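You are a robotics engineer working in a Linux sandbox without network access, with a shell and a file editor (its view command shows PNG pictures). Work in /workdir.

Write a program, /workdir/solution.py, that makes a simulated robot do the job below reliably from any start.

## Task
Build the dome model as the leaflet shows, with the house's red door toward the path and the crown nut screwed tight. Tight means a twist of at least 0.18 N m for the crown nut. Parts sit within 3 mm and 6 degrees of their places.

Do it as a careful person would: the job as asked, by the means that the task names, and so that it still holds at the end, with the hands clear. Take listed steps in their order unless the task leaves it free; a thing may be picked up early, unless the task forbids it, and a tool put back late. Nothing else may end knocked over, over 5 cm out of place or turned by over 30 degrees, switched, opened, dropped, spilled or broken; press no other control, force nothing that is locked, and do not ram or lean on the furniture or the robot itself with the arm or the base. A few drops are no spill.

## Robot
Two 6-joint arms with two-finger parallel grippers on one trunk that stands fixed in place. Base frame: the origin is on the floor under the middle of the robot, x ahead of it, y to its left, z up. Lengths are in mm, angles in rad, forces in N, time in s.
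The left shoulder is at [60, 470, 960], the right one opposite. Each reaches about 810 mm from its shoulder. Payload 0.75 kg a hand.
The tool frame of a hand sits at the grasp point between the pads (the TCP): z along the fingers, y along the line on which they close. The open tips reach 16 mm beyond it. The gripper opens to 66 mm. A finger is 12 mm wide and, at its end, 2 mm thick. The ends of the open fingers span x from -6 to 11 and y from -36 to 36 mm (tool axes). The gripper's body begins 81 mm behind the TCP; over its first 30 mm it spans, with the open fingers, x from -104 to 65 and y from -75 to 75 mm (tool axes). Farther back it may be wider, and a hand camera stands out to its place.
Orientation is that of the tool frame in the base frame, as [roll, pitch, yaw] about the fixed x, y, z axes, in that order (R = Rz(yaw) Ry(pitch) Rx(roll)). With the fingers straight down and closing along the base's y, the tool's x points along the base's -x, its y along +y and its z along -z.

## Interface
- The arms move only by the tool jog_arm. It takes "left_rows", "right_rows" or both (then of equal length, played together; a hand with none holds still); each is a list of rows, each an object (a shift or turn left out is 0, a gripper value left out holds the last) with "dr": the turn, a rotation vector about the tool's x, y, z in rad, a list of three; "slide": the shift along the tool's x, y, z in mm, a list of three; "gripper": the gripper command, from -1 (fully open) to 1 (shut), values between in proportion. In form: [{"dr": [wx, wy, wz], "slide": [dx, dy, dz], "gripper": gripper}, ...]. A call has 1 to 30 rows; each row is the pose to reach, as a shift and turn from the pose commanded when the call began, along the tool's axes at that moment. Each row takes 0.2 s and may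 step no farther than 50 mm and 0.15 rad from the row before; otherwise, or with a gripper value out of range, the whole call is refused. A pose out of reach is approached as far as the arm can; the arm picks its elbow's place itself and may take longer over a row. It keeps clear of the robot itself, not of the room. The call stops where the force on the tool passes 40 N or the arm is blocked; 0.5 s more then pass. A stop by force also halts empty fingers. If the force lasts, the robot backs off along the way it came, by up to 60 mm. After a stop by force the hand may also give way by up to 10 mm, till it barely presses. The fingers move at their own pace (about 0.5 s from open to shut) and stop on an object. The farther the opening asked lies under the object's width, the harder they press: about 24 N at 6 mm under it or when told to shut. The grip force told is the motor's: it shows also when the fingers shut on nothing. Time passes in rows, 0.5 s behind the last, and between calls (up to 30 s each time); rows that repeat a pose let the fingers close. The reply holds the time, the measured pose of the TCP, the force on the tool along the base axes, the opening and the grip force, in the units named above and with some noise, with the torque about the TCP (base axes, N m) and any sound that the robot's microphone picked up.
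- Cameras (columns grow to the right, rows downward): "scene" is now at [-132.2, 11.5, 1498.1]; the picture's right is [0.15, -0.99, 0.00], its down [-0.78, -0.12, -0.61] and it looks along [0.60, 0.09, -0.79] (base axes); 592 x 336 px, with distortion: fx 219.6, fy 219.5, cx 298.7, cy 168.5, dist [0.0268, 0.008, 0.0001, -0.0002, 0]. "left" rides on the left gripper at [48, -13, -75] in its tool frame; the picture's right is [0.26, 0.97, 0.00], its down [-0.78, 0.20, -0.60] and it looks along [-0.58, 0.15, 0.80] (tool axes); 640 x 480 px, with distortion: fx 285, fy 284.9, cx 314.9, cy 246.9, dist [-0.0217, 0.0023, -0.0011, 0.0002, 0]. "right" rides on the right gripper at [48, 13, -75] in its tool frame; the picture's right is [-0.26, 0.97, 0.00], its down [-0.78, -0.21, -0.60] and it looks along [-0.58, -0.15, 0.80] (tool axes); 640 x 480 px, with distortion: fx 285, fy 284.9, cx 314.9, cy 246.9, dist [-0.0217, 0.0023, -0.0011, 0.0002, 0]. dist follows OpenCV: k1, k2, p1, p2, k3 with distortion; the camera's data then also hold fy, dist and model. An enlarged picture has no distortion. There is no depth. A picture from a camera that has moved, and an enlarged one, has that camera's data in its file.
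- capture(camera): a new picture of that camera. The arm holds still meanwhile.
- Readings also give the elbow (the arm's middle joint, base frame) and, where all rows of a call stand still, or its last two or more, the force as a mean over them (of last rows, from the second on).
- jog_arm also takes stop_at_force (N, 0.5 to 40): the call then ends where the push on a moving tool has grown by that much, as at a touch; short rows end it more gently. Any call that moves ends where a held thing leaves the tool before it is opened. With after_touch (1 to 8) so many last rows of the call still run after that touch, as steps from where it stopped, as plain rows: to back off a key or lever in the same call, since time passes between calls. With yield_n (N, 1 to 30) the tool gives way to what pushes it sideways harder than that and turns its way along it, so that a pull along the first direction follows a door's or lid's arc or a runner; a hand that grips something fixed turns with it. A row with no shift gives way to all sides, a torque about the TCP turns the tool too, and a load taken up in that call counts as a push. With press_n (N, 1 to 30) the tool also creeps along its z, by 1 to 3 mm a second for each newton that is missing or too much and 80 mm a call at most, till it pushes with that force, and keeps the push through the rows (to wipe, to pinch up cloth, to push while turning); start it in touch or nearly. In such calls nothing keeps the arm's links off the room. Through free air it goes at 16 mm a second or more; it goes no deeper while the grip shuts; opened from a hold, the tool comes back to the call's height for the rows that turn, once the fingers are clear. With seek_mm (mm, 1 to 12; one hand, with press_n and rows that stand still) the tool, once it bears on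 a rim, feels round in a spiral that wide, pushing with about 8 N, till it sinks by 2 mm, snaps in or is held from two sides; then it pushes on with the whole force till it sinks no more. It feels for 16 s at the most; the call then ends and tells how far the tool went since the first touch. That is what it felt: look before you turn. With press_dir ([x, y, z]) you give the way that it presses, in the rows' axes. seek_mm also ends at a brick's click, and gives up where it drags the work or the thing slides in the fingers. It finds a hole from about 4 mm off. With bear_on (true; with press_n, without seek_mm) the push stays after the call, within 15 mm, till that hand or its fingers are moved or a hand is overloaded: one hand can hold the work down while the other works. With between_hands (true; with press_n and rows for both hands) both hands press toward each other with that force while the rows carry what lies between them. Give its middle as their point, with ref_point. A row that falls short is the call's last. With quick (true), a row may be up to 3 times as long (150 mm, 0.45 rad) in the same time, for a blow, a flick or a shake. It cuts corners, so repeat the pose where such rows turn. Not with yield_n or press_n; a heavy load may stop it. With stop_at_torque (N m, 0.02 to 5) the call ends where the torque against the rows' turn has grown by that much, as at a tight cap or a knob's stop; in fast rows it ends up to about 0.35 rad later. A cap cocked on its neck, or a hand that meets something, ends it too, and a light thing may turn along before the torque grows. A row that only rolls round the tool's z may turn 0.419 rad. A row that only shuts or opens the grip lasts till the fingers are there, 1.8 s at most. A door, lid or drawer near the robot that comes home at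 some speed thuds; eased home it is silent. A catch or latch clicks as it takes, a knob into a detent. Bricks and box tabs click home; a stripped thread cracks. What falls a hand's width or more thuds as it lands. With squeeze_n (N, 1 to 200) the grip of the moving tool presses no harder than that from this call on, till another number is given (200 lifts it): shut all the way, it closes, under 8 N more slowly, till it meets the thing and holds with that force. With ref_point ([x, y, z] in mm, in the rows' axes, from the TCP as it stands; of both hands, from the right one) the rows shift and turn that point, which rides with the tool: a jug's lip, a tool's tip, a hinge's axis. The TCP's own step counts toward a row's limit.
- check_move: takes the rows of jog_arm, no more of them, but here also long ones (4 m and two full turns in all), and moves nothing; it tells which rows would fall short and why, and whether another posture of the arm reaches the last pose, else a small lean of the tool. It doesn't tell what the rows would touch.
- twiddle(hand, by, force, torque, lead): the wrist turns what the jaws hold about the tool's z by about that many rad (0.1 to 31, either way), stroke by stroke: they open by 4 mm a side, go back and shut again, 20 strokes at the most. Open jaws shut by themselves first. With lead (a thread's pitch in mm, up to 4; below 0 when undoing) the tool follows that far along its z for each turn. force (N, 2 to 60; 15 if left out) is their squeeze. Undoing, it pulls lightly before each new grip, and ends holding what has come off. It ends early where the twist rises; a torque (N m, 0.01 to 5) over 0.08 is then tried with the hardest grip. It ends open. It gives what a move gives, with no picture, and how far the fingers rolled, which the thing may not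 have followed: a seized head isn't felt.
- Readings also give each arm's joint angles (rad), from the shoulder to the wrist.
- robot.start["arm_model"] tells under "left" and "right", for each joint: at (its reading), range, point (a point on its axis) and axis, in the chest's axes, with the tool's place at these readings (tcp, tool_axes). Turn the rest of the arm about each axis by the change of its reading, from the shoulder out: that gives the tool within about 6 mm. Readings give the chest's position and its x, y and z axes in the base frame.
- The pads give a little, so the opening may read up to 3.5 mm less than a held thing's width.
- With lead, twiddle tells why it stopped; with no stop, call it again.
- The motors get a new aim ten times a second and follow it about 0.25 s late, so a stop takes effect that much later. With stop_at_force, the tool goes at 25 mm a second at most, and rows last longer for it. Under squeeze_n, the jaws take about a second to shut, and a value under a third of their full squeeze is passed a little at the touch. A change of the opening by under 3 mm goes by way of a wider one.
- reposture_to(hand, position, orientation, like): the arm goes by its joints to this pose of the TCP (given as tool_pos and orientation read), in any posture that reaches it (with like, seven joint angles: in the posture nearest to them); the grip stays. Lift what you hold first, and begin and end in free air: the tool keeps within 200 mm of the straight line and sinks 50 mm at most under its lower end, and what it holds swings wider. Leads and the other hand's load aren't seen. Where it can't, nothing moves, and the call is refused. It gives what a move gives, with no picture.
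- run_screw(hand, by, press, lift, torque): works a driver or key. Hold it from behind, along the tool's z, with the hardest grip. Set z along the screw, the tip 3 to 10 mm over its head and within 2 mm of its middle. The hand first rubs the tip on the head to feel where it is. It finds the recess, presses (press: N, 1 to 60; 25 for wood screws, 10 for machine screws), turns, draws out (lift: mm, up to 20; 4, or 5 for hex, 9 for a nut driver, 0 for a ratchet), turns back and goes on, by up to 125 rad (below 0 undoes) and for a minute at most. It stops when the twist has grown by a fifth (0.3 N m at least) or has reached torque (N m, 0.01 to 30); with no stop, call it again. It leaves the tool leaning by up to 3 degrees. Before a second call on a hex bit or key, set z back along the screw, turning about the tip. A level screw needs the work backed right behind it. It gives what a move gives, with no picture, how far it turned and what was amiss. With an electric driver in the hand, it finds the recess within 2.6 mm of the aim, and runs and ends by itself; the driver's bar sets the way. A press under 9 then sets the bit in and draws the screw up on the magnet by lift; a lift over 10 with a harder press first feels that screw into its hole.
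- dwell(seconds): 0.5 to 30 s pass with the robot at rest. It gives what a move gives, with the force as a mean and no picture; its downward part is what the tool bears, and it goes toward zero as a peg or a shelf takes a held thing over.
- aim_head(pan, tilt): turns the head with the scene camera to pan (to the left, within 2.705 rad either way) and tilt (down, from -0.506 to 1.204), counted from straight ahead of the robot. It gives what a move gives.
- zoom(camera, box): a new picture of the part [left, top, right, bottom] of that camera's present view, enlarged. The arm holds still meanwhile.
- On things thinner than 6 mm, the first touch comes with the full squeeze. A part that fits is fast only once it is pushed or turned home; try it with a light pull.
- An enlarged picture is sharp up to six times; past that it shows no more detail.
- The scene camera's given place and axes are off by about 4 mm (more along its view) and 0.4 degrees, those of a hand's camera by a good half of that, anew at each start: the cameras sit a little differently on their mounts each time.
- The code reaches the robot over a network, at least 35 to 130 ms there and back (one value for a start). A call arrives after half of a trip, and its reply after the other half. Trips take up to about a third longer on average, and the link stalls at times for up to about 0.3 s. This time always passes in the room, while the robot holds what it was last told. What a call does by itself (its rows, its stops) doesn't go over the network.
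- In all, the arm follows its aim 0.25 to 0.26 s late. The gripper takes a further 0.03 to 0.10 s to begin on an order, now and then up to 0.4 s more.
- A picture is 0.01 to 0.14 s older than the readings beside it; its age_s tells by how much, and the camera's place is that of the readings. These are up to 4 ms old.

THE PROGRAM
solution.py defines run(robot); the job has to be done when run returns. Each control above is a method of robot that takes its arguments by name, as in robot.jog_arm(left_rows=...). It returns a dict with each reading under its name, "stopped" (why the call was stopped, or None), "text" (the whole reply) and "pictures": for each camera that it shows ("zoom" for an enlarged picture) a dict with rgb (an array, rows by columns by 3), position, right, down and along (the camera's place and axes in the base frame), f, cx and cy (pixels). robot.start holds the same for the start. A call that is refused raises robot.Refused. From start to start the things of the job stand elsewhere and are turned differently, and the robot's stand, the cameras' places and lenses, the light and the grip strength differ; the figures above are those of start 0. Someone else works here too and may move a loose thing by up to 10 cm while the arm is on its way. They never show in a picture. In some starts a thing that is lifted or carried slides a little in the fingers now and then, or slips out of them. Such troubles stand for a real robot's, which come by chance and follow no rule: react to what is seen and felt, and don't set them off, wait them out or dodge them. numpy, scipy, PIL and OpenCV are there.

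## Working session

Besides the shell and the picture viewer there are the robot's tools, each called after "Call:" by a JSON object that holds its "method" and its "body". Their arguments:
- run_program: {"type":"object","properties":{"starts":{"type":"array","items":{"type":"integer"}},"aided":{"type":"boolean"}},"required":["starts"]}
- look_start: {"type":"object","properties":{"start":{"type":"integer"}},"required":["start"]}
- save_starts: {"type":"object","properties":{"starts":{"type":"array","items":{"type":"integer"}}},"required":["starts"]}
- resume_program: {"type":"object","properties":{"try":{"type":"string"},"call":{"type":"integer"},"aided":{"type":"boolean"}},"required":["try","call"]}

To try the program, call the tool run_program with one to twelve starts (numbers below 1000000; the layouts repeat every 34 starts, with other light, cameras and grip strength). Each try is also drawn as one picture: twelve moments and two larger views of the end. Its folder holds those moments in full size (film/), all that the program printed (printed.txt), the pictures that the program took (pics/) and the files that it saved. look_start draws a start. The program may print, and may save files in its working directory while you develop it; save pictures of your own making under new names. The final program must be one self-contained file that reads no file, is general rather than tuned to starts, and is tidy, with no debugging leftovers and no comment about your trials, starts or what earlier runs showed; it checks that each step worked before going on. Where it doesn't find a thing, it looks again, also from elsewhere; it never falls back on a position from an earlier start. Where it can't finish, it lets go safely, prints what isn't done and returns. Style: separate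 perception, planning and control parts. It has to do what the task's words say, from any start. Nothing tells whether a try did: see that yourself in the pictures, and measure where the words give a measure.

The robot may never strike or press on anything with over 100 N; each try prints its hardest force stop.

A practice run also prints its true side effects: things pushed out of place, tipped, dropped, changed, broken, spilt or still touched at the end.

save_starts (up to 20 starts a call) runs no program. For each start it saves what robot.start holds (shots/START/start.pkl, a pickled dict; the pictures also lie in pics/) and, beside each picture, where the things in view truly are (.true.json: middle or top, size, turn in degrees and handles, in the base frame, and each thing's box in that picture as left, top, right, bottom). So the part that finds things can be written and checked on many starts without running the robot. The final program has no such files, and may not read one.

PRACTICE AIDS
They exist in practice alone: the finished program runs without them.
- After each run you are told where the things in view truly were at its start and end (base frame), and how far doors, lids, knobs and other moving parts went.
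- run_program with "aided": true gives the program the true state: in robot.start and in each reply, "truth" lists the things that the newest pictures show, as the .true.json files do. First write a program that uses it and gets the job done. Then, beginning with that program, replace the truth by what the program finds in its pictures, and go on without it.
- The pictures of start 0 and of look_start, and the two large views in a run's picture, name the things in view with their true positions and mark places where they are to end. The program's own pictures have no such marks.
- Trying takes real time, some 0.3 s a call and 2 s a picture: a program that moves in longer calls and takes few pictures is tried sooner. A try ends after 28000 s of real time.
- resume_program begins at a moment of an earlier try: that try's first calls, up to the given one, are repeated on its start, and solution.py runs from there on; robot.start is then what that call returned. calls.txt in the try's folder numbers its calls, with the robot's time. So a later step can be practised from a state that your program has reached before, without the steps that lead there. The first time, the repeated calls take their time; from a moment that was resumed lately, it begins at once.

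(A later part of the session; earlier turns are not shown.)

Call:
{"method": "run_program", "body": {"starts": [34,36,38,43,46,49,50,51,69,76,85,86]}}

```text
start 34: the program ran to its end; ended at 1345 s after 786 calls; force stops 0; side effects: none; picture: runs/037_start34/film.png
truly, at the start (base frame, mm): plywood rib middle [645.0, 400.0, 818.0], turned 180.0 degrees; plywood rib middle [645.0, 363.0, 818.0], turned 180.0 degrees; plywood rib middle [645.0, 326.0, 818.0], turned 180.0 degrees; plywood rib middle [645.0, 289.0, 818.0], turned 180.0 degrees; plywood rib middle [645.0, 252.0, 818.0], turned 180.0 degrees; plywood rib middle [645.0, 215.0, 818.0], turned 180.0 degrees; model tree middle [502.0, 181.0, 770.0], turned -121.0 degrees; model tree middle [603.0, 513.0, 770.0], turned 85.0 degrees; dome mast middle [469.0, 480.0, 816.0], turned 108.0 degrees; model house middle [403.0, -230.0, 756.0], turned -11.0 degrees; house roof middle [550.0, -217.0, 753.0], turned -73.0 degrees; pink hoop middle [595.0, -395.0, 746.0], turned -1.0 degrees; crown nut middle [412.0, -369.0, 748.0], turned 69.0 degrees; round turf base middle [570.0, 0.0, 761.0], turned -90.0 degrees
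truly, at the end (base frame, mm): plywood rib middle [512.0, 34.0, 827.0], turned 150.0 degrees; plywood rib middle [511.0, -33.0, 827.0], turned -150.0 degrees; plywood rib middle [571.0, 67.0, 827.0], turned 90.0 degrees; plywood rib middle [569.0, -68.0, 827.0], turned -90.0 degrees; plywood rib middle [629.0, 33.0, 827.0], turned 30.0 degrees; plywood rib middle [628.0, -35.0, 827.0], turned -30.0 degrees; model tree middle [603.0, -56.0, 788.0], turned 170.0 degrees; model tree middle [603.0, 56.0, 788.0], turned 137.0 degrees; dome mast middle [570.0, 0.0, 834.0], turned 26.0 degrees; model house middle [508.0, 0.0, 774.0], turned -90.0 degrees; house roof middle [509.0, 1.0, 796.0], turned -90.0 degrees; pink hoop middle [571.0, -1.0, 850.0], turned -51.0 degrees; crown nut middle [570.0, 0.0, 904.0], turned 18.0 degrees
The model is built and the crown nut is tight.

start 36: the program ran to its end; ended at 1236 s after 716 calls; force stops 0; side effects: none; picture: runs/037_start36/film.png
truly, at the start (base frame, mm): plywood rib middle [545.0, 500.0, 818.0], turned -180.0 degrees; plywood rib middle [545.0, 463.0, 818.0], turned -180.0 degrees; plywood rib middle [545.0, 426.0, 818.0], turned -180.0 degrees; plywood rib middle [545.0, 389.0, 818.0], turned -180.0 degrees; plywood rib middle [545.0, 352.0, 818.0], turned -180.0 degrees; plywood rib middle [545.0, 315.0, 818.0], turned -180.0 degrees; model tree middle [283.0, 246.0, 770.0], turned 31.0 degrees; model tree middle [429.0, 395.0, 770.0], turned -177.0 degrees; dome mast middle [319.0, 463.0, 816.0], turned 158.0 degrees; model house middle [295.0, -238.0, 756.0], turned -138.0 degrees; house roof middle [363.0, -99.0, 753.0], turned 18.0 degrees; pink hoop middle [530.0, -322.0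, 746.0], turned 123.0 degrees; crown nut middle [310.0, -322.0, 748.0], turned 171.0 degrees; round turf base middle [470.0, 100.0, 761.0], turned -90.0 degrees
truly, at the end (base frame, mm): plywood rib middle [411.0, 135.0, 827.0], turned 150.0 degrees; plywood rib middle [411.0, 68.0, 827.0], turned -149.0 degrees; plywood rib middle [470.0, 169.0, 827.0], turned 91.0 degrees; plywood rib middle [469.0, 34.0, 827.0], turned -90.0 degrees; plywood rib middle [529.0, 135.0, 827.0], turned 31.0 degrees; plywood rib middle [528.0, 67.0, 827.0], turned -29.0 degrees; model tree middle [503.0, 45.0, 788.0], turned -46.0 degrees; model tree middle [503.0, 157.0, 788.0], turned -167.0 degrees; dome mast middle [469.0, 101.0, 834.0], turned -93.0 degrees; model house middle [408.0, 100.0, 774.0], turned -90.0 degrees; house roof middle [408.0, 100.0, 796.0], turned 90.0 degrees; pink hoop middle [470.0, 101.0, 850.0], turned -177.0 degrees; crown nut middle [469.0, 101.0, 904.0], turned 86.0 degrees
Setback: the right hand lost sight of the house
The model is built and the crown nut is tight.

start 38: the program ran to its end; ended at 1397 s after 792 calls; force stops 0; side effects: none; picture: runs/037_start38/film.png
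truly, at the start (base frame, mm): plywood rib middle [595.0, 400.0, 818.0], turned 180.0 degrees; plywood rib middle [595.0, 363.0, 818.0], turned 180.0 degrees; plywood rib middle [595.0, 326.0, 818.0], turned 180.0 degrees; plywood rib middle [595.0, 289.0, 818.0], turned 180.0 degrees; plywood rib middle [595.0, 252.0, 818.0], turned 180.0 degrees; plywood rib middle [595.0, 215.0, 818.0], turned 180.0 degrees; model tree middle [340.0, 159.0, 770.0], turned 7.0 degrees; model tree middle [339.0, 276.0, 770.0], turned -22.0 degrees; dome mast middle [477.0, 198.0, 816.0], turned -114.0 degrees; model house middle [334.0, -3.0, 756.0], turned 93.0 degrees; house roof middle [397.0, -245.0, 753.0], turned 163.0 degrees; pink hoop middle [576.0, -272.0, 746.0], turned 91.0 degrees; crown nut middle [432.0, -486.0, 748.0], turned -178.0 degrees; round turf base middle [520.0, 0.0, 761.0], turned -90.0 degrees
truly, at the end (base frame, mm): plywood rib middle [462.0, 34.0, 827.0], turned 150.0 degrees; plywood rib middle [461.0, -33.0, 827.0], turned -150.0 degrees; plywood rib middle [521.0, 68.0, 827.0], turned 90.0 degrees; plywood rib middle [519.0, -68.0, 827.0], turned -90.0 degrees; plywood rib middle [579.0, 33.0, 827.0], turned 30.0 degrees; plywood rib middle [578.0, -34.0, 827.0], turned -29.0 degrees; model tree middle [553.0, -56.0, 788.0], turned 33.0 degrees; model tree middle [553.0, 56.0, 788.0], turned 52.0 degrees; dome mast middle [520.0, 0.0, 834.0], turned -153.0 degrees; model house middle [458.0, 0.0, 774.0], turned -90.0 degrees; house roof middle [459.0, 1.0, 796.0], turned -90.0 degrees; pink hoop middle [519.0, 0.0, 850.0], turned 173.0 degrees; crown nut middle [520.0, 0.0, 904.0], turned -54.0 degrees
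The model is built and the crown nut is tight.

start 43: the program ran to its end; ended at 1637 s after 876 calls; force stops 0; side effects: none; picture: runs/037_start43/film.png
truly, at the start (base frame, mm): plywood rib middle [595.0, 350.0, 818.0], turned 180.0 degrees; plywood rib middle [595.0, 313.0, 818.0], turned 180.0 degrees; plywood rib middle [595.0, 276.0, 818.0], turned 180.0 degrees; plywood rib middle [595.0, 239.0, 818.0], turned 180.0 degrees; plywood rib middle [595.0, 202.0, 818.0], turned 180.0 degrees; plywood rib middle [595.0, 165.0, 818.0], turned 180.0 degrees; model tree middle [346.0, 279.0, 770.0], turned 123.0 degrees; model tree middle [337.0, 43.0, 770.0], turned -68.0 degrees; dome mast middle [402.0, 433.0, 816.0], turned -100.0 degrees; model house middle [376.0, -569.0, 756.0], turned -15.0 degrees; house roof middle [367.0, -427.0, 753.0], turned -74.0 degrees; pink hoop middle [582.0, -397.0, 746.0], turned 101.0 degrees; crown nut middle [373.0, -315.0, 748.0], turned -39.0 degrees; round turf base middle [520.0, -50.0, 761.0], turned -90.0 degrees
truly, at the end (base frame, mm): plywood rib middle [462.0, -16.0, 827.0], turned 150.0 degrees; plywood rib middle [461.0, -83.0, 827.0], turned -150.0 degrees; plywood rib middle [521.0, 17.0, 827.0], turned 90.0 degrees; plywood rib middle [519.0, -118.0, 827.0], turned -90.0 degrees; plywood rib middle [579.0, -17.0, 827.0], turned 30.0 degrees; plywood rib middle [578.0, -85.0, 827.0], turned -30.0 degrees; model tree middle [553.0, 6.0, 788.0], turned -59.0 degrees; model tree middle [553.0, -106.0, 788.0], turned -101.0 degrees; dome mast middle [520.0, -50.0, 834.0], turned 86.0 degrees; model house middle [458.0, -50.0, 774.0], turned -90.0 degrees; house roof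 middle [459.0, -49.0, 796.0], turned 90.0 degrees; pink hoop middle [520.0, -50.0, 850.0], turned -170.0 degrees; crown nut middle [520.0, -50.0, 904.0], turned 63.0 degrees
Setback: the right fingers did not close on the rib as planned
Setback: the right fingers did not close on the rib as planned
Setback: the right fingers did not close on the rib as planned
Setback: the rib does not go in
Setback: the rib does not go in
The model is built and the crown nut is tight.

start 46: the program ran to its end; ended at 1335 s after 749 calls; force stops 0; side effects: none; picture: runs/037_start46/film.png
truly, at the start (base frame, mm): plywood rib middle [545.0, 450.0, 818.0], turned -180.0 degrees; plywood rib middle [545.0, 413.0, 818.0], turned -180.0 degrees; plywood rib middle [545.0, 376.0, 818.0], turned -180.0 degrees; plywood rib middle [545.0, 339.0, 818.0], turned -180.0 degrees; plywood rib middle [545.0, 302.0, 818.0], turned -180.0 degrees; plywood rib middle [545.0, 265.0, 818.0], turned -180.0 degrees; model tree middle [281.0, 32.0, 770.0], turned -131.0 degrees; model tree middle [300.0, 270.0, 770.0], turned -85.0 degrees; dome mast middle [370.0, 271.0, 825.0], turned 39.0 degrees; model house middle [312.0, -249.0, 756.0], turned -169.0 degrees; house roof middle [317.0, -442.0, 753.0], turned 114.0 degrees; pink hoop middle [580.0, -323.0, 746.0], turned -172.0 degrees; crown nut middle [397.0, -145.0, 748.0], turned -78.0 degrees; round turf base middle [470.0, 50.0, 761.0], turned -90.0 degrees
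truly, at the end (base frame, mm): plywood rib middle [410.0, 83.0, 827.0], turned 151.0 degrees; plywood rib middle [410.0, 15.0, 827.0], turned -149.0 degrees; plywood rib middle [469.0, 116.0, 827.0], turned 91.0 degrees; plywood rib middle [469.0, -19.0, 827.0], turned -89.0 degrees; plywood rib middle [528.0, 82.0, 827.0], turned 31.0 degrees; plywood rib middle [527.0, 15.0, 827.0], turned -29.0 degrees; model tree middle [502.0, -7.0, 788.0], turned 171.0 degrees; model tree middle [502.0, 105.0, 788.0], turned -161.0 degrees; dome mast middle [469.0, 49.0, 834.0], turned 147.0 degrees; model house middle [407.0, 49.0, 774.0], turned -90.0 degrees; house roof middle [408.0, 49.0, 796.0], turned 90.0 degrees; pink hoop middle [469.0, 49.0, 850.0], turned -51.0 degrees; crown nut middle [469.0, 49.0, 904.0], turned -25.0 degrees
Setback: the right hand lost sight of the roof
The model is built and the crown nut is tight.

start 49: the program ran to its end; ended at 1359 s after 743 calls; force stops 0; side effects: none; picture: runs/037_start49/film.png
truly, at the start (base frame, mm): plywood rib middle [595.0, 350.0, 818.0], turned 180.0 degrees; plywood rib middle [595.0, 313.0, 818.0], turned 180.0 degrees; plywood rib middle [595.0, 276.0, 818.0], turned 180.0 degrees; plywood rib middle [595.0, 239.0, 818.0], turned 180.0 degrees; plywood rib middle [595.0, 202.0, 818.0], turned 180.0 degrees; plywood rib middle [595.0, 165.0, 818.0], turned 180.0 degrees; model tree middle [476.0, 252.0, 770.0], turned -122.0 degrees; model tree middle [356.0, 271.0, 770.0], turned -57.0 degrees; dome mast middle [393.0, 158.0, 816.0], turned -39.0 degrees; model house middle [346.0, -523.0, 756.0], turned -110.0 degrees; house roof middle [464.0, -328.0, 753.0],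 turned -8.0 degrees; pink hoop middle [626.0, -385.0, 746.0], turned -86.0 degrees; crown nut middle [352.0, -321.0, 748.0], turned -125.0 degrees; round turf base middle [520.0, -50.0, 761.0], turned -90.0 degrees
truly, at the end (base frame, mm): plywood rib middle [462.0, -16.0, 827.0], turned 150.0 degrees; plywood rib middle [462.0, -83.0, 827.0], turned -150.0 degrees; plywood rib middle [521.0, 18.0, 827.0], turned 91.0 degrees; plywood rib middle [520.0, -117.0, 827.0], turned -90.0 degrees; plywood rib middle [579.0, -17.0, 827.0], turned 30.0 degrees; plywood rib middle [579.0, -84.0, 827.0], turned -30.0 degrees; model tree middle [553.0, -106.0, 788.0], turned -155.0 degrees; model tree middle [554.0, 6.0, 788.0], turned 4.0 degrees; dome mast middle [520.0, -50.0, 834.0], turned -153.0 degrees; model house middle [459.0, -50.0, 774.0], turned -90.0 degrees; house roof middle [459.0, -50.0, 796.0], turned -90.0 degrees; pink hoop middle [520.0, -50.0, 850.0], turned -39.0 degrees; crown nut middle [520.0, -50.0, 904.0], turned -15.0 degrees
The model is built and the crown nut is tight.

start 50: the program ran to its end; ended at 1333 s after 770 calls; force stops 0; side effects: none; picture: runs/037_start50/film.png
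truly, at the start (base frame, mm): plywood rib middle [545.0, 450.0, 818.0], turned -180.0 degrees; plywood rib middle [545.0, 413.0, 818.0], turned -180.0 degrees; plywood rib middle [545.0, 376.0, 818.0], turned -180.0 degrees; plywood rib middle [545.0, 339.0, 818.0], turned -180.0 degrees; plywood rib middle [545.0, 302.0, 818.0], turned -180.0 degrees; plywood rib middle [545.0, 265.0, 818.0], turned -180.0 degrees; model tree middle [295.0, 395.0, 770.0], turned -179.0 degrees; model tree middle [480.0, 497.0, 779.0], turned -121.0 degrees; dome mast middle [402.0, 387.0, 825.0], turned 25.0 degrees; model house middle [329.0, -137.0, 756.0], turned -28.0 degrees; house roof middle [345.0, -303.0, 753.0], turned -176.0 degrees; pink hoop middle [542.0, -348.0, 746.0], turned 99.0 degrees; crown nut middle [346.0, -469.0, 748.0], turned 163.0 degrees; round turf base middle [470.0, 50.0, 761.0], turned -90.0 degrees
truly, at the end (base frame, mm): plywood rib middle [412.0, 84.0, 827.0], turned 150.0 degrees; plywood rib middle [411.0, 17.0, 827.0], turned -150.0 degrees; plywood rib middle [471.0, 117.0, 827.0], turned 90.0 degrees; plywood rib middle [470.0, -18.0, 827.0], turned -89.0 degrees; plywood rib middle [529.0, 83.0, 827.0], turned 31.0 degrees; plywood rib middle [528.0, 15.0, 827.0], turned -30.0 degrees; model tree middle [503.0, -6.0, 788.0], turned 66.0 degrees; model tree middle [504.0, 106.0, 788.0], turned -148.0 degrees; dome mast middle [470.0, 50.0, 834.0], turned 27.0 degrees; model house middle [409.0, 50.0, 774.0], turned -90.0 degrees; house roof middle [409.0, 51.0, 796.0], turned -90.0 degrees; pink hoop middle [470.0, 50.0, 850.0], turned -179.0 degrees; crown nut middle [470.0, 50.0, 904.0], turned -72.0 degrees
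Setback: the right arm stopped: stopped in row 10 (right hand): the held thing left the tool; the commanded pose is now the measured one
Setback: the right hand lost sight of the nut
The model is built and the crown nut is tight.

start 51: the program ran to its end; ended at 1354 s after 762 calls; force stops 0; side effects: none; picture: runs/037_start51/film.png
truly, at the start (base frame, mm): plywood rib middle [595.0, 350.0, 818.0], turned -180.0 degrees; plywood rib middle [595.0, 313.0, 818.0], turned -180.0 degrees; plywood rib middle [595.0, 276.0, 818.0], turned -180.0 degrees; plywood rib middle [595.0, 239.0, 818.0], turned -180.0 degrees; plywood rib middle [595.0, 202.0, 818.0], turned -180.0 degrees; plywood rib middle [595.0, 165.0, 818.0], turned -180.0 degrees; model tree middle [364.0, 399.0, 770.0], turned 180.0 degrees; model tree middle [453.0, 313.0, 779.0], turned 28.0 degrees; dome mast middle [379.0, 145.0, 816.0], turned -69.0 degrees; model house middle [409.0, -249.0, 756.0], turned 86.0 degrees; house roof middle [395.0, -333.0, 753.0], turned -96.0 degrees; pink hoop middle [643.0, -434.0, 746.0], turned -72.0 degrees; crown nut middle [404.0, -402.0, 748.0], turned 59.0 degrees; round turf base middle [520.0, -50.0, 761.0], turned -90.0 degrees
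truly, at the end (base frame, mm): plywood rib middle [461.0, -15.0, 827.0], turned 151.0 degrees; plywood rib middle [461.0, -83.0, 827.0], turned -150.0 degrees; plywood rib middle [521.0, 17.0, 827.0], turned 90.0 degrees; plywood rib middle [519.0, -118.0, 827.0], turned -89.0 degrees; plywood rib middle [579.0, -17.0, 827.0], turned 30.0 degrees; plywood rib middle [578.0, -85.0, 827.0], turned -30.0 degrees; model tree middle [553.0, 6.0, 788.0], turned -76.0 degrees; model tree middle [553.0, -106.0, 788.0], turned 60.0 degrees; dome mast middle [520.0, -50.0, 834.0], turned -34.0 degrees; model house middle [458.0, -50.0, 774.0], turned -90.0 degrees; house roof middle [458.0, -49.0, 796.0], turned 90.0 degrees; pink hoop middle [519.0, -51.0, 850.0], turned -26.0 degrees; crown nut middle [520.0, -50.0, 904.0], turned 17.0 degrees
The model is built and the crown nut is tight.

start 69: the program ran to its end; ended at 1663 s after 1180 calls; force stops 0; side effects: none; picture: runs/037_start69/film.png
truly, at the start (base frame, mm): plywood rib middle [645.0, 400.0, 818.0], turned -180.0 degrees; plywood rib middle [645.0, 363.0, 818.0], turned -180.0 degrees; plywood rib middle [645.0, 326.0, 818.0], turned -180.0 degrees; plywood rib middle [645.0, 289.0, 818.0], turned -180.0 degrees; plywood rib middle [645.0, 252.0, 818.0], turned -180.0 degrees; plywood rib middle [645.0, 215.0, 818.0], turned -180.0 degrees; model tree middle [391.0, 259.0, 770.0], turned -31.0 degrees; model tree middle [535.0, 518.0, 770.0], turned 168.0 degrees; dome mast middle [517.0, 233.0, 816.0], turned -49.0 degrees; model house middle [495.0, -509.0, 756.0], turned 96.0 degrees; house roof middle [406.0, -518.0, 753.0], turned 58.0 degrees; pink hoop middle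 [602.0, -295.0, 746.0], turned -7.0 degrees; crown nut middle [409.0, -329.0, 748.0], turned 42.0 degrees; round turf base middle [570.0, 0.0, 761.0], turned -90.0 degrees
truly, at the end (base frame, mm): plywood rib middle [512.0, 34.0, 827.0], turned 150.0 degrees; plywood rib middle [512.0, -33.0, 827.0], turned -150.0 degrees; plywood rib middle [570.0, 68.0, 827.0], turned 90.0 degrees; plywood rib middle [570.0, -67.0, 827.0], turned -90.0 degrees; plywood rib middle [629.0, 34.0, 827.0], turned 30.0 degrees; plywood rib middle [629.0, -33.0, 827.0], turned -30.0 degrees; model tree middle [603.0, -56.0, 788.0], turned -33.0 degrees; model tree middle [603.0, 56.0, 788.0], turned -142.0 degrees; dome mast middle [570.0, 0.0, 834.0], turned -90.0 degrees; model house middle [509.0, 1.0, 774.0], turned -90.0 degrees; house roof middle [509.0, 0.0, 796.0], turned -90.0 degrees; pink hoop middle [594.0, -233.0, 762.0], turned 3.0 degrees; crown nut middle [409.0, -329.0, 748.0], turned 42.0 degrees
Setback: the right arm stopped: stopped in row 11 (right hand): the held thing left the tool; the commanded pose is now the measured one
Setback: a part for the hoop was not found
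Setback: a part for the hoop was not found
Setback: a part for the hoop was not found
Setback: a part for the hoop was not found
Setback: a part for the hoop was not found
Setback: a part for the hoop was not found
Setback: a part for the hoop was not found
Not done: hoop, crown nut, tightening the nut

start 76: the program ran to its end; ended at 1014 s after 596 calls; force stops 0; side effects: none; picture: runs/037_start76/film.png
truly, at the start (base frame, mm): plywood rib middle [495.0, 500.0, 818.0], turned 180.0 degrees; plywood rib middle [495.0, 463.0, 818.0], turned 180.0 degrees; plywood rib middle [495.0, 426.0, 818.0], turned 180.0 degrees; plywood rib middle [495.0, 389.0, 818.0], turned 180.0 degrees; plywood rib middle [495.0, 352.0, 818.0], turned 180.0 degrees; plywood rib middle [495.0, 315.0, 818.0], turned 180.0 degrees; model tree middle [403.0, 308.0, 770.0], turned -65.0 degrees; model tree middle [311.0, 322.0, 779.0], turned -115.0 degrees; dome mast middle [353.0, 566.0, 816.0], turned 150.0 degrees; model house middle [359.0, -291.0, 756.0], turned 33.0 degrees; house roof middle [333.0, -127.0, 753.0], turned 17.0 degrees; pink hoop middle [555.0, -284.0, 746.0], turned 77.0 degrees; crown nut middle [525.0, -104.0, 748.0], turned 13.0 degrees; round turf base middle [420.0, 100.0, 761.0], turned -90.0 degrees; leaflet middle [744.0, 128.0, 873.0], turned -83.0 degrees
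truly, at the end (base frame, mm): plywood rib middle [362.0, 136.0, 827.0], turned 150.0 degrees; plywood rib middle [360.0, 68.0, 827.0], turned -150.0 degrees; plywood rib middle [421.0, 168.0, 827.0], turned 90.0 degrees; plywood rib middle [418.0, 32.0, 827.0], turned -90.0 degrees; plywood rib middle [479.0, 133.0, 827.0], turned 30.0 degrees; plywood rib middle [478.0, 65.0, 827.0], turned -30.0 degrees; model tree middle [452.0, 44.0, 788.0], turned -142.0 degrees; model tree middle [453.0, 156.0, 788.0], turned -134.0 degrees; dome mast middle [419.0, 101.0, 834.0], turned 86.0 degrees; model house middle [358.0, 101.0, 774.0], turned -91.0 degrees; house roof middle [358.0, 101.0, 796.0], turned 89.0 degrees; pink hoop middle [420.0, 100.0, 850.0], turned 167.0 degrees; crown nut middle [419.0, 101.0, 904.0], turned -12.0 degrees
The model is built and the crown nut is tight.

start 85: the program ran to its end; ended at 1451 s after 794 calls; force stops 0; side effects: none; picture: runs/037_start85/film.png
truly, at the start (base frame, mm): plywood rib middle [595.0, 350.0, 818.0], turned 180.0 degrees; plywood rib middle [595.0, 313.0, 818.0], turned 180.0 degrees; plywood rib middle [595.0, 276.0, 818.0], turned 180.0 degrees; plywood rib middle [595.0, 239.0, 818.0], turned 180.0 degrees; plywood rib middle [595.0, 202.0, 818.0], turned 180.0 degrees; plywood rib middle [595.0, 165.0, 818.0], turned 180.0 degrees; model tree middle [364.0, 399.0, 770.0], turned 180.0 degrees; model tree middle [453.0, 313.0, 779.0], turned 28.0 degrees; dome mast middle [379.0, 145.0, 816.0], turned -69.0 degrees; model house middle [409.0, -249.0, 756.0], turned 86.0 degrees; house roof middle [395.0, -333.0, 753.0], turned -96.0 degrees; pink hoop middle [643.0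, -434.0, 746.0], turned -72.0 degrees; crown nut middle [404.0, -402.0, 748.0], turned 59.0 degrees; round turf base middle [520.0, -50.0, 761.0], turned -90.0 degrees
truly, at the end (base frame, mm): plywood rib middle [462.0, -16.0, 827.0], turned 150.0 degrees; plywood rib middle [461.0, -83.0, 827.0], turned -150.0 degrees; plywood rib middle [521.0, 17.0, 827.0], turned 90.0 degrees; plywood rib middle [519.0, -118.0, 827.0], turned -90.0 degrees; plywood rib middle [579.0, -17.0, 827.0], turned 30.0 degrees; plywood rib middle [578.0, -84.0, 827.0], turned -30.0 degrees; model tree middle [553.0, 6.0, 788.0], turned -75.0 degrees; model tree middle [553.0, -106.0, 788.0], turned -33.0 degrees; dome mast middle [520.0, -50.0, 834.0], turned -34.0 degrees; model house middle [459.0, -49.0, 774.0], turned -90.0 degrees; house roof middle [459.0, -49.0, 796.0], turned 90.0 degrees; pink hoop middle [519.0, -51.0, 850.0], turned 17.0 degrees; crown nut middle [520.0, -50.0, 904.0], turned 33.0 degrees
The model is built and the crown nut is tight.

start 86: the program ran to its end; ended at 1255 s after 687 calls; force stops 0; side effects: none; picture: runs/037_start86/film.png
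truly, at the start (base frame, mm): plywood rib middle [545.0, 350.0, 818.0], turned -180.0 degrees; plywood rib middle [545.0, 313.0, 818.0], turned -180.0 degrees; plywood rib middle [545.0, 276.0, 818.0], turned -180.0 degrees; plywood rib middle [545.0, 239.0, 818.0], turned -180.0 degrees; plywood rib middle [545.0, 202.0, 818.0], turned -180.0 degrees; plywood rib middle [545.0, 165.0, 818.0], turned -180.0 degrees; model tree middle [446.0, 315.0, 770.0], turned 41.0 degrees; model tree middle [437.0, 135.0, 770.0], turned 160.0 degrees; dome mast middle [515.0, 432.0, 816.0], turned 85.0 degrees; model house middle [359.0, -234.0, 756.0], turned 86.0 degrees; house roof middle [280.0, -132.0, 753.0], turned -6.0 degrees; pink hoop middle [549.0, -417.0, 746.0], turned -79.0 degrees; crown nut middle [338.0, -441.0, 748.0], turned 114.0 degrees; round turf base middle [470.0, -50.0, 761.0], turned -90.0 degrees
truly, at the end (base frame, mm): plywood rib middle [408.0, -14.0, 827.0], turned 151.0 degrees; plywood rib middle [408.0, -81.0, 827.0], turned -149.0 degrees; plywood rib middle [466.0, 20.0, 827.0], turned 91.0 degrees; plywood rib middle [467.0, -115.0, 827.0], turned -89.0 degrees; plywood rib middle [525.0, -14.0, 827.0], turned 31.0 degrees; plywood rib middle [525.0, -81.0, 827.0], turned -29.0 degrees; model tree middle [499.0, 9.0, 788.0], turned -47.0 degrees; model tree middle [501.0, -103.0, 788.0], turned -171.0 degrees; dome mast middle [467.0, -47.0, 834.0], turned 87.0 degrees; model house middle [405.0, -48.0, 774.0], turned -89.0 degrees; house roof middle [406.0, -48.0, 796.0], turned -89.0 degrees; pink hoop middle [465.0, -47.0, 850.0], turned -2.0 degrees; crown nut middle [467.0, -47.0, 904.0], turned 20.0 degrees
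The model is built and the crown nut is tight.
```

```bash
cd /workdir; cp -r src /tmp/src_037; grep -n "checkpoint.*hoop" runs/037_start69/log.txt; awk '/checkpoint.*hoop/{f=1} f' runs/037_start69/log.txt | cut -c1-230 | head -70
```

```text
374:== checkpoint 515 hoop
420:== checkpoint 578 hoop
489:== checkpoint 671 hoop
556:== checkpoint 764 hoop
623:== checkpoint 855 hoop
691:== checkpoint 949 hoop
761:== checkpoint 1045 hoop
827:== checkpoint 1135 hoop
== checkpoint 515 hoop
   [516] look scene: base:0.77/189 rack:0.79/146 house:0.48/36 rib:0.81/36 rib:0.82/31 mast:0.79/28 rib:0.86/19 roof:0.61/18 rib:0.79/15 tree:0.81/13
   [517] look scene: base:0.79/184 hoop:0.82/45 rib:0.83/38 house:0.46/34 rib:0.81/31 mast:0.80/28 nut:0.85/23 rib:0.86/19 roof:0.63/18 rib:0.78/15 tree:0.78/14
[517] step hoop pick 1.03 right [-104.66   28.04   11.  ] 7.3 0.4s
   [519] look right: hoop:0.85/280 base:0.61/112 rib:0.79/34
   [522] look right: hoop:0.86/164
   [524] grip 5.2 7.3 32.6 [ 0.25 -0.03  0.82 -0.12 -0.   -0.14]
   [526] look right: hoop:0.87/89
   in hand True [ 0.18 -1.47  0.2   0.68 -0.25  0.17] w 5.2
[526] step hoop set in -0.06 0.0s
   [528] ! stopped in row 11 (right hand): the held thing left the tool; the commanded pose is now the measured one
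!! [528] Setback: the right arm stopped: stopped in row 11 (right hand): the held thing left the tool; the commanded pose is now the measured one
== checkpoint 528 recover
   [534] look scene: base:0.71/242 rack:0.80/232 rib:0.84/42 house:0.47/37 rib:0.78/36 rib:0.84/36 mast:0.78/30 rib:0.73/30 roof:0.66/22 rib:0.76/19 rib:0.77/16 tree:0.85/13
   [535] look scene: base:0.70/237 rib:0.83/42 rib:0.84/37 house:0.49/36 rib:0.79/32 rib:0.73/31 mast:0.76/30 nut:0.85/24 roof:0.61/22 rib:0.70/19 rib:0.74/15 tree:0.71/14 tree:0.75/14
   [536] admit scene hoop True [1.] [ 609.72 -250.4   740.9 ] [0.02 0.13 0.99] 9
   [538] look right: base:0.23/61
   [539] admit right hoop False [-0.13 -0.13]
   [540] look scene: base:0.70/242 rack:0.79/227 rib:0.83/42 house:0.46/37 rib:0.77/36 rib:0.83/36 mast:0.78/30 rib:0.74/30 roof:0.65/22 rib:0.77/19 rib:0.82/16 tree:0.78/14
   [541] admit scene hoop True [0.27] [ 601.36 -245.03  750.  ] [-0.01  0.14  0.99] 3
   [543] look right: base:0.37/76
   [544] admit right hoop False [-0.11 -0.11]
   [546] look right: base:0.78/291 rack:0.80/204 rib:0.85/68 rib:0.82/65 roof:0.59/45 rib:0.80/39 rib:0.80/39 mast:0.80/38 house:0.53/27 rib:0.78/24 tree:0.85/18
   [547] admit right hoop True [0.26] [ 592.37 -243.92  759.06] [-0.01  0.14  0.99] 3
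   [549] look right: base:0.72/85
   [550] admit right hoop False [-0.1 -0.1]
   [552] look left: rack:0.78/220 base:0.71/93 rib:0.83/33
   [553] admit left hoop False [0.]
   [554] admit left hoop False [0.]
   [556] look right: base:0.64/182 rib:0.85/81 rib:0.83/60 nut:0.85/38 mast:0.82/36 tree:0.81/18 tree:0.62/12
   [557] admit right hoop False [0.24]
   [559] look right: base:0.69/258 rack:0.73/75 rib:0.82/53 rib:0.76/41 rib:0.82/39 house:0.59/38 rib:0.72/36 mast:0.79/32 roof:0.71/32 nut:0.86/23 rib:0.47/21 tree:0.80/18 tree:0.79/15
   [560] admit right hoop False [0.21]
   [561] admit right hoop False [0.15]
   [562] admit right hoop False [0.]
   [564] look left: rack:0.69/226
   [566] look right: nut:0.84/27
   [567] admit right hoop False [0.25]
   [569] look left: rack:0.77/226 base:0.69/128 rib:0.86/55 rib:0.86/30 rib:0.80/21 tree:0.81/19
   [571] look right: base:0.71/130 rib:0.82/58 rib:0.87/33 tree:0.86/20 rib:0.86/13
   [572] admit right hoop False [0.21]
   [574] look left: base:0.69/285 rack:0.75/172 rib:0.50/86 rib:0.70/75 rib:0.80/52 rib:0.72/46 mast:0.69/43 roof:0.61/18 tree:0.71/15 house:0.52/15
   [576] look right: base:0.65/282 rib:0.82/79 rib:0.81/75 rack:0.68/64 rib:0.76/53 rib:0.78/53 mast:0.59/48 roof:0.74/15 tree:0.68/14 house:0.61/14
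   [577] look left: base:0.67/279 rib:0.47/138 rib:0.72/122 rib:0.77/97 rib:0.73/81 mast:0.72/71 roof:0.83/23 tree:0.76/21 rib:0.71/17 tree:0.57/15
   [578] look right: base:0.62/282 rib:0.85/124 rib:0.83/122 rib:0.80/88 rib:0.79/87 mast:0.73/57 roof:0.84/22 rib:0.82/19 tree:0.80/18 rib:0.82/13
   inspect house 0.18 roof 0.14 right tree 0.07 left tree 0.03 mast 0.07 rib 1 0.18 rib 2 0.30 rib 3 0.14 rib 4 0.19 rib 5 0.22 rib 6 0.18
== checkpoint 578 hoop
   [579] look scene: base:0.71/243 rack:0.77/205 rib:0.86/41 house:0.42/37 rib:0.84/36 rib:0.77/34 mast:0.78/31 rib:0.72/31 roof:0.53/22 rib:0.82/19 rib:0.80/17 tree:0.77/14 tree:0.75/14
   [580] look scene: base:0.70/238 rib:0.85/40 rib:0.83/37 house:0.49/36 rib:0.77/36 mast:0.75/33 rib:0.70/31 nut:0.84/24 roof:0.57/22 rib:0.80/21 rib:0.78/20 tree:0.73/14
   [583] admit scene hoop True [1.] [ 609.52 -250.21  741.  ] [0.02 0.14 0.99] 9
   [585] look right: base:0.18/58
   [586] admit right hoop False [-0.14 -0.14]
   [587] look scene: base:0.70/244 rack:0.79/233 rib:0.86/41 house:0.47/37 rib:0.75/36 rib:0.83/36 rib:0.71/32 mast:0.78/30 roof:0.47/22 rib:0.80/20 rib:0.77/19 tree:0.79/14 tree:0.76/14
   [588] admit scene hoop True [0.26] [ 601.39 -245.12  749.77] [-0.01  0.14  0.99] 4
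   [590] look right: base:0.35/69
   [591] admit right hoop False [-0.11 -0.11]
   [593] look right: base:0.72/292 rack:0.80/206 rib:0.83/68 rib:0.83/64 rib:0.77/44 roof:0.64/41 mast:0.74/38 rib:0.81/38 rib:0.74/31 house:0.57/23 tree:0.82/17
   [594] admit right hoop False [0.25]
   [595] admit right hoop False [0.17]
   [596] admit right hoop False [0.17]
   [597] admit right hoop False [0.11]
   [599] look left: rack:0.78/222 base:0.74/97 rib:0.81/37
   [600] admit left hoop False [0.]
   [601] admit left hoop False [0.]
   [603] look right: base:0.72/196 nut:0.85/43 house:0.69/14
   [604] admit right hoop False [0.02]
   [606] look right: base:0.72/239 rack:0.80/182 rib:0.83/50 rib:0.71/38 mast:0.70/37 house:0.49/36 rib:0.87/32 roof:0.68/29 tree:0.79/15
   [607] admit right hoop False [0.2]
   [608] admit right hoop False [0.13]
   [610] look left: rack:0.70/226
```

View /workdir/runs/037_start69/film.png

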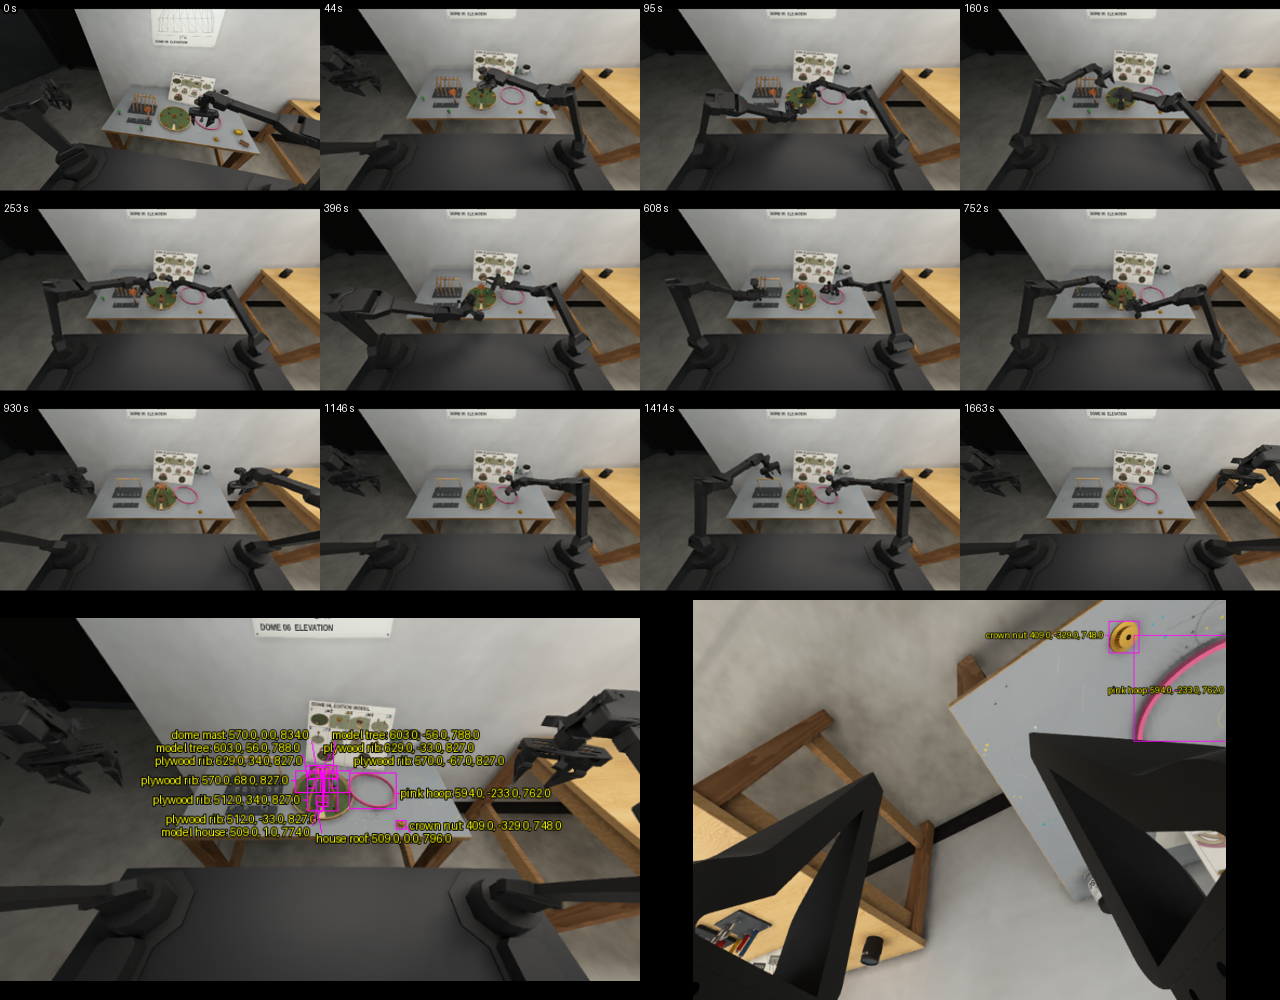

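```bash
cd /workdir; cat src/g_find.py; cat dev/v.py
```

```text
# =============================================================================
# Perception: finding things whose pose is not known
# =============================================================================

COLOURED = np.flatnonzero((np.linalg.norm(HUES, axis=1) > 0.3) & (BRIGHTNESS > 50))


def likeness(hues, material):
    """How like a coloured material each of some hues is, from 0 to 1."""
    own, size = HUES[material], norm(HUES[material])
    along, across = hues @ own / size ** 2, hues @ (own[1], -own[0]) / size
    return np.clip(np.minimum(4 * along - 1.4, 4.5 - 2.5 * along), 0, 1) / (1 + (across / (0.09 + 0.1 * size)) ** 4)


@functools.lru_cache(None)
def rest_poses(shape):
    """The ways in which a shape can stand or lie on the plane z = 0, with its middle over the origin; upright first."""
    points, weight = shape.mesh.points, shape.cloud.mean(0)
    hull, downs = ConvexHull(points), [] if shape is RIB else [-UP]
    turns = [rot_z(k * 2 * np.pi / (shape.symmetry or 60)) for k in range(shape.symmetry or 60)]
    for plane in hull.equations if shape not in (BASE, RACK, HOOP) else ():
        down, height = plane[:3], -(plane[:3] @ weight + plane[3])
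        under = weight + down * height
        stable = (hull.equations @ np.append(under, 1)).max() < 1e-3 and (shape is not RIB or abs(down[1]) > 0.9)
        if stable and all((turn @ down) @ other < 0.97 for turn in turns for other in downs):
            downs.append(down)
    tilts = [np.diag([1.0, -1, -1]) if down[2] > 0.9999 else turn_between(down, -UP) for down in downs]
    return [pose((*-(R @ shape.centre)[:2], -(points @ R[2]).min()), R) for R in tilts]


def support_height(belief, point):
    """How high above the table a thing stands at a point."""
    if belief.base.known and norm(apply(inv(belief.base.pose), point)[:2]) < BASE_RADIUS:
        return TURF
    xy = apply(inv(belief.rack.pose), point)[:2]
    return PLATE * (belief.rack.known and any(np.all((low < xy + 7) & (xy - 7 < high)) for low, high in RACK_PLATES))


class Search:
    """Looks for a thing in a picture by its colours and outline, where the known things do not explain them."""

    def __init__(self, belief, name, picture):
        self.belief, self.picture = belief, picture
        self.camera = belief.cameras[name].pose @ belief.take_camera(name, picture)
        self.known = Drawing(picture, self.camera, belief.items(name))
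        self.hues = hue_of(picture.smooth * picture.gain)

    def explained(self, material):
        """Where a known thing of about this colour shows."""
        alike = likeness(HUES, material) > 0.15
        return cv2.dilate(alike[self.known.material[self.known.face]].astype(np.uint8), np.ones((5, 5))) > 0

    def blobs(self, shape):
        """The pixels of each patch in the colour of a shape, the largest first."""
        material = MATERIALS.index(shape.material)
        mask = (likeness(self.hues, material) > 0.5) & ~self.explained(material)
        mask = cv2.morphologyEx(mask.astype(np.uint8), cv2.MORPH_CLOSE, np.ones((3, 3)))
        _, labels, stats, _ = cv2.connectedComponentsWithStats(mask)
        largest = 1 + np.argsort(-stats[1:, cv2.CC_STAT_AREA])[:25]
        return [np.argwhere(labels == i)[:, ::-1] for i in largest if stats[i, cv2.CC_STAT_AREA] > 12]

    def at_height(self, rays, z):
        """Where rays in the base's axes meet a level plane."""
        return self.camera[:3, 3] + rays * (z - self.camera[2, 3]) / np.minimum(rays[..., 2:], -0.02)

    def rays(self, pixels):
        return self.picture.rays(pixels) @ self.camera[:3, :3].T

    def turf_middle(self):
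        """The middle of the largest patch of turf, at the distance at which it has the turf's size."""
        for pixels in self.blobs(BASE)[:1]:
            eye = self.camera[:3, 3]
            offsets = self.at_height(self.rays(pixels), eye[2] - 100) - eye
            middle, radius = cv2.minEnclosingCircle(offsets[:, :2].astype(np.float32))
            return eye + np.append(middle, -100) * (BASE_RADIUS - 5) / radius
        return None

    def spots(self, shape):
        """Points on the table at which there is enough of a shape's colour."""
        spots, table = [], self.belief.table.pose[:3, 3]
        for pixels in self.blobs(shape):
            middle = (pixels.min(0) + pixels.max(0)) / 2
            point = self.at_height(self.rays(middle), table[2] + min(shape.centre[2], 60))
            area = len(pixels) * (norm(point - self.camera[:3, 3]) / self.picture.f) ** 2
            within = 170 < point[0] < table[0] + 280 and abs(point[1] - table[1]) < 720
            if within and area > 120 and all(norm(point - spot) > 0.5 * shape.radius for spot in spots):
                spots.append(point)
        return spots

    def window(self, point, radius, size, materials):
        """A view straight at a ball of twice a radius: its lens, its pose and the evidence for each material.

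        The evidence is 1 where the colour shows, -1 where it lacks and 0 where the picture cannot tell.
        """
        ray = point - self.camera[:3, 3]
        view = pose(self.camera[:3, 3], turn_between(self.camera[:3, 2], unit(ray)) @ self.camera[:3, :3])
        lens = Lens((4 * size + 1,) * 2, size * norm(ray) / radius, (2 * size,) * 2)
        rays = lens.rays(np.moveaxis(np.indices(lens.size)[::-1], 0, -1)) @ (inv(self.camera) @ view)[:3, :3].T
        pixels = self.picture.project(rays)
        index, hues = self.known.index(pixels), hue_of(self.picture.colours(pixels))
        depth = apply(inv(self.camera), point)[2] - 0.4 * radius
        shows = self.picture.inside(pixels) & (self.known.nearness[index] * depth < 1)
        evidence = {}
        for material in materials:
            shown = np.where(shows, 2 * likeness(hues, material) - 1, 0)
            evidence[material] = np.where(self.explained(material)[index], np.minimum(shown, 0), shown).astype(np.float32)
        return lens, view, evidence

    def best_of(self, thing, rest, point, yaws):
        """Slides the outlines of a thing, turned by each yaw, over the picture: (score, yaw, its middle)."""
        belief, shape = self.belief, thing.shape
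        riders = [other for other in belief.kit if thing in other.carriers and other.found]
        parts = [(part.mesh, inv(thing.pose) @ part.pose) for part in [thing, *riders]]
        materials = np.intersect1d(np.concatenate([mesh.materials for mesh, _ in parts]), COLOURED)
        floor = belief.table.pose[2, 3] + support_height(belief, point) * (shape not in (BASE, RACK))
        point = self.at_height(point - self.camera[:3, 3], floor + apply(rest, shape.centre)[2])
        size = 50 if shape.radius > 70 else 26
        lens, view, evidence = self.window(point, 1.1 * shape.radius + 4, size, materials)
        small = Lens((2 * size + 1,) * 2, lens.f, (size, size))
        any_colour = np.maximum(np.maximum.reduce(list(evidence.values())), 0)
        best = (-np.inf, 0.0, point)
        for yaw in yaws:
            T = pose((*point[:2], floor), rot_z(yaw)) @ rest
            drawing = Drawing(small, view, [(mesh, T @ local) for mesh, local in parts])
            shown, covered = drawing.material[drawing.face], (drawing.face > 0).astype(np.uint8)
            rim = cv2.dilate(covered, np.ones((9, 9))) - cv2.dilate(covered, np.ones((3, 3)))
            pairs = [(-any_colour, rim)] + [(evidence[material], shown == material) for material in materials]
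            scores = sum(cv2.matchTemplate(image, mask.astype(np.float32), cv2.TM_CCORR) for image, mask in pairs)
            _, score, _, at = cv2.minMaxLoc(scores)
            score /= np.isin(shown, materials).sum() + 1
            if score > best[0]:
                best = (score, yaw, self.at_height(view[:3, :3] @ lens.rays(np.add(at, size)), point[2]))
        return best

    def guesses(self, thing, point, rests):
        """For each way of resting, the best (score, pose) of a thing near a point."""
        shape, guesses = thing.shape, []
        for rest in rests:
            symmetry = shape.symmetry if abs(rest[2, 2]) > 0.999 else 1
            yaws = np.arange(0, 360 / symmetry, 10) * DEG if symmetry else np.zeros(1)
            score, yaw, middle = self.best_of(thing, rest, point, yaws)
            if score > -0.1:
                score, yaw, middle = self.best_of(thing, rest, middle, yaw + np.arange(-4, 5) * 3 * DEG if symmetry else yaws)
            guesses.append((score, pose(middle - apply(rest, shape.centre)[2] * UP, rot_z(yaw)) @ rest))
        return guesses


def try_poses(belief, name, picture, thing, parent, trials):
    """Fits a thing to a picture from several poses and keeps the best fit that holds; tells whether one did.

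    A trial is a score, a pose, how doubtful that is, and the axes of this doubt.
    """
    before, P, was = belief.snapshot(), belief.P, (thing.parent, thing.found)
    best, outcome = -np.inf, None
    for score, T, sigmas, axes in trials:
        belief.P = P.copy()
        belief.put(thing, parent, inv(parent.pose) @ T, np.zeros(6))
        belief.loosen(thing, sigmas, inv(T) @ axes)
        fit = Fit(belief, name, picture).run([thing])
        if fit.saw(thing, 14):
            match = fit.results[thing]
            score += match.overall if thing.shape is MAST else match.quality - 5 * fit.blotchiness(thing)
            if score > best:
                best, outcome = score, (belief.snapshot(), belief.P)
        belief.restore(before)
    thing.parent, thing.found = (parent, True) if outcome else was
    state, belief.P = outcome or (before, P)
    belief.restore(state)
    return outcome is not None


def admit(belief, name, picture, thing, guesses):
    """Takes a thing as found on the table if one of the best guesses of its pose holds; tells whether one did.

    Colours do not tell how the mast is turned about its shaft, nor which end of the house is which.
    """
    floor = 0.1 if thing.shape in (BASE, RACK) else 3
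    least, trials = max(0.25, max(score for score, _ in guesses) - 0.15), []
    for score, T in guesses:
        tilt, middle = floor / 3 if T[2, 2] > 0.999 else 3, pose(apply(T, thing.shape.centre))
        poses = {MAST: [T @ pose(R=rot_z(turn)) for turn in np.arange(0, 60, 12) * DEG],
                 HOUSE: [T, middle @ pose(R=rot_z(np.pi)) @ inv(middle) @ T]}.get(thing.shape, [T])
        trials += [(score, T, spread((5, 5, floor), (tilt, tilt, 5)), middle) for T in poses if score > least]
    return try_poses(belief, name, picture, thing, belief.table, trials)


def find_in_fingers(belief, picture, thing):
    """Finds a held thing that has swung round the line between the fingers; tells whether it could."""
    arm = thing.parent
    pad = arm.pose @ pose(PAD)
    trials = [(-0.2 * abs(turn), pad @ pose(R=rot_y(turn)) @ inv(pad) @ thing.pose, spread((5, 1, 5), (2, 5, 2)), pad)
              for turn in np.arange(-40, 50, 10) * DEG]
    return try_poses(belief, arm.side, picture, thing, arm, trials)


def find_bearings(belief, side, picture):
    """Fits an arm of which little is known to a view of the base, from several guesses of its wrist's roll."""
    before, P = belief.snapshot(), belief.P
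    outcomes = [(0, before, P)]
    for roll in np.array([0, -6, 6, -12, 12]) * DEG:
        belief.P = P
        belief.restore(before, roll * (np.arange(len(P)) == belief.arms[side].index[5]))
        fit = Fit(belief, side, picture).run(belief.things)
        if fit.saw(belief.base, 100):
            score = sum(match.quality * match.plain_count() for match in fit.results.values())
            outcomes.append((score * (1 - 0.5 * abs(roll)), belief.snapshot(), belief.P))
    _, state, belief.P = max(outcomes, key=lambda outcome: outcome[0])
    belief.restore(state)
    return len(outcomes) > 1


def door_side(fit, house):
    """1 if a picture shows the door where it is believed to be, -1 if on the other side, 0 if it cannot tell."""
    drawing = Drawing(fit.picture, fit.camera_pose, fit.belief.items(fit.name))
    T = inv(fit.camera_pose) @ house.pose
    for side in (1, -1):
        points = apply(T, [(x, -17 * side, z) for x in (-3, 0, 3) for z in range(10, 24, 2)])
        pixels = fit.picture.project(points)
        free = fit.picture.inside(pixels) & (np.abs(1 / (drawing.nearness[drawing.index(pixels)] + 1e-9) - points[:, 2]) < 5)
        if side * T[:3, 1] @ unit(points[0]) > 0.2 and free.sum() >= 9:
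            hues = hue_of(fit.picture.colours(pixels[None, free]))
            red, yellow = (likeness(hues, MATERIALS.index(name)).mean() for name in ("red", "yellow"))
            if abs(red - yellow) > 0.5:
                return side if red > yellow else -side
    return 0
import sys; sys.path.insert(0,'/workdir/dev')
from lib2 import *
# v.py cols scale run:n[,n..] ... ; a trailing r = raw
cols,scale=int(sys.argv[1]),float(sys.argv[2]); ims=[]
for a in sys.argv[3:]:
    run,ns=a.split(':'); P=pics_of(run); LK={l[0]:l for l in looks_of(run)}
    for n in ns.split(','):
        raw=n.endswith('r'); n=int(n.rstrip('r')); pic=Picture(load_data(P[n]))
        im=overlay(pic,LK[n][2],items_of(LK[n])[:len(LK[n][3])] if False else items_of(LK[n]),1,0.8,robot=False) if n in LK and not raw else pic.rgb[:,:,::-1].copy()
        im=cv2.resize(im,None,fx=scale,fy=scale,interpolation=cv2.INTER_AREA); cv2.putText(im,f'{run[-2:]}:{n}',(4,14),0,.5,(0,0,255),1); ims.append(im)
cv2.imwrite('/tmp/a.png',tile(ims,cols))
```

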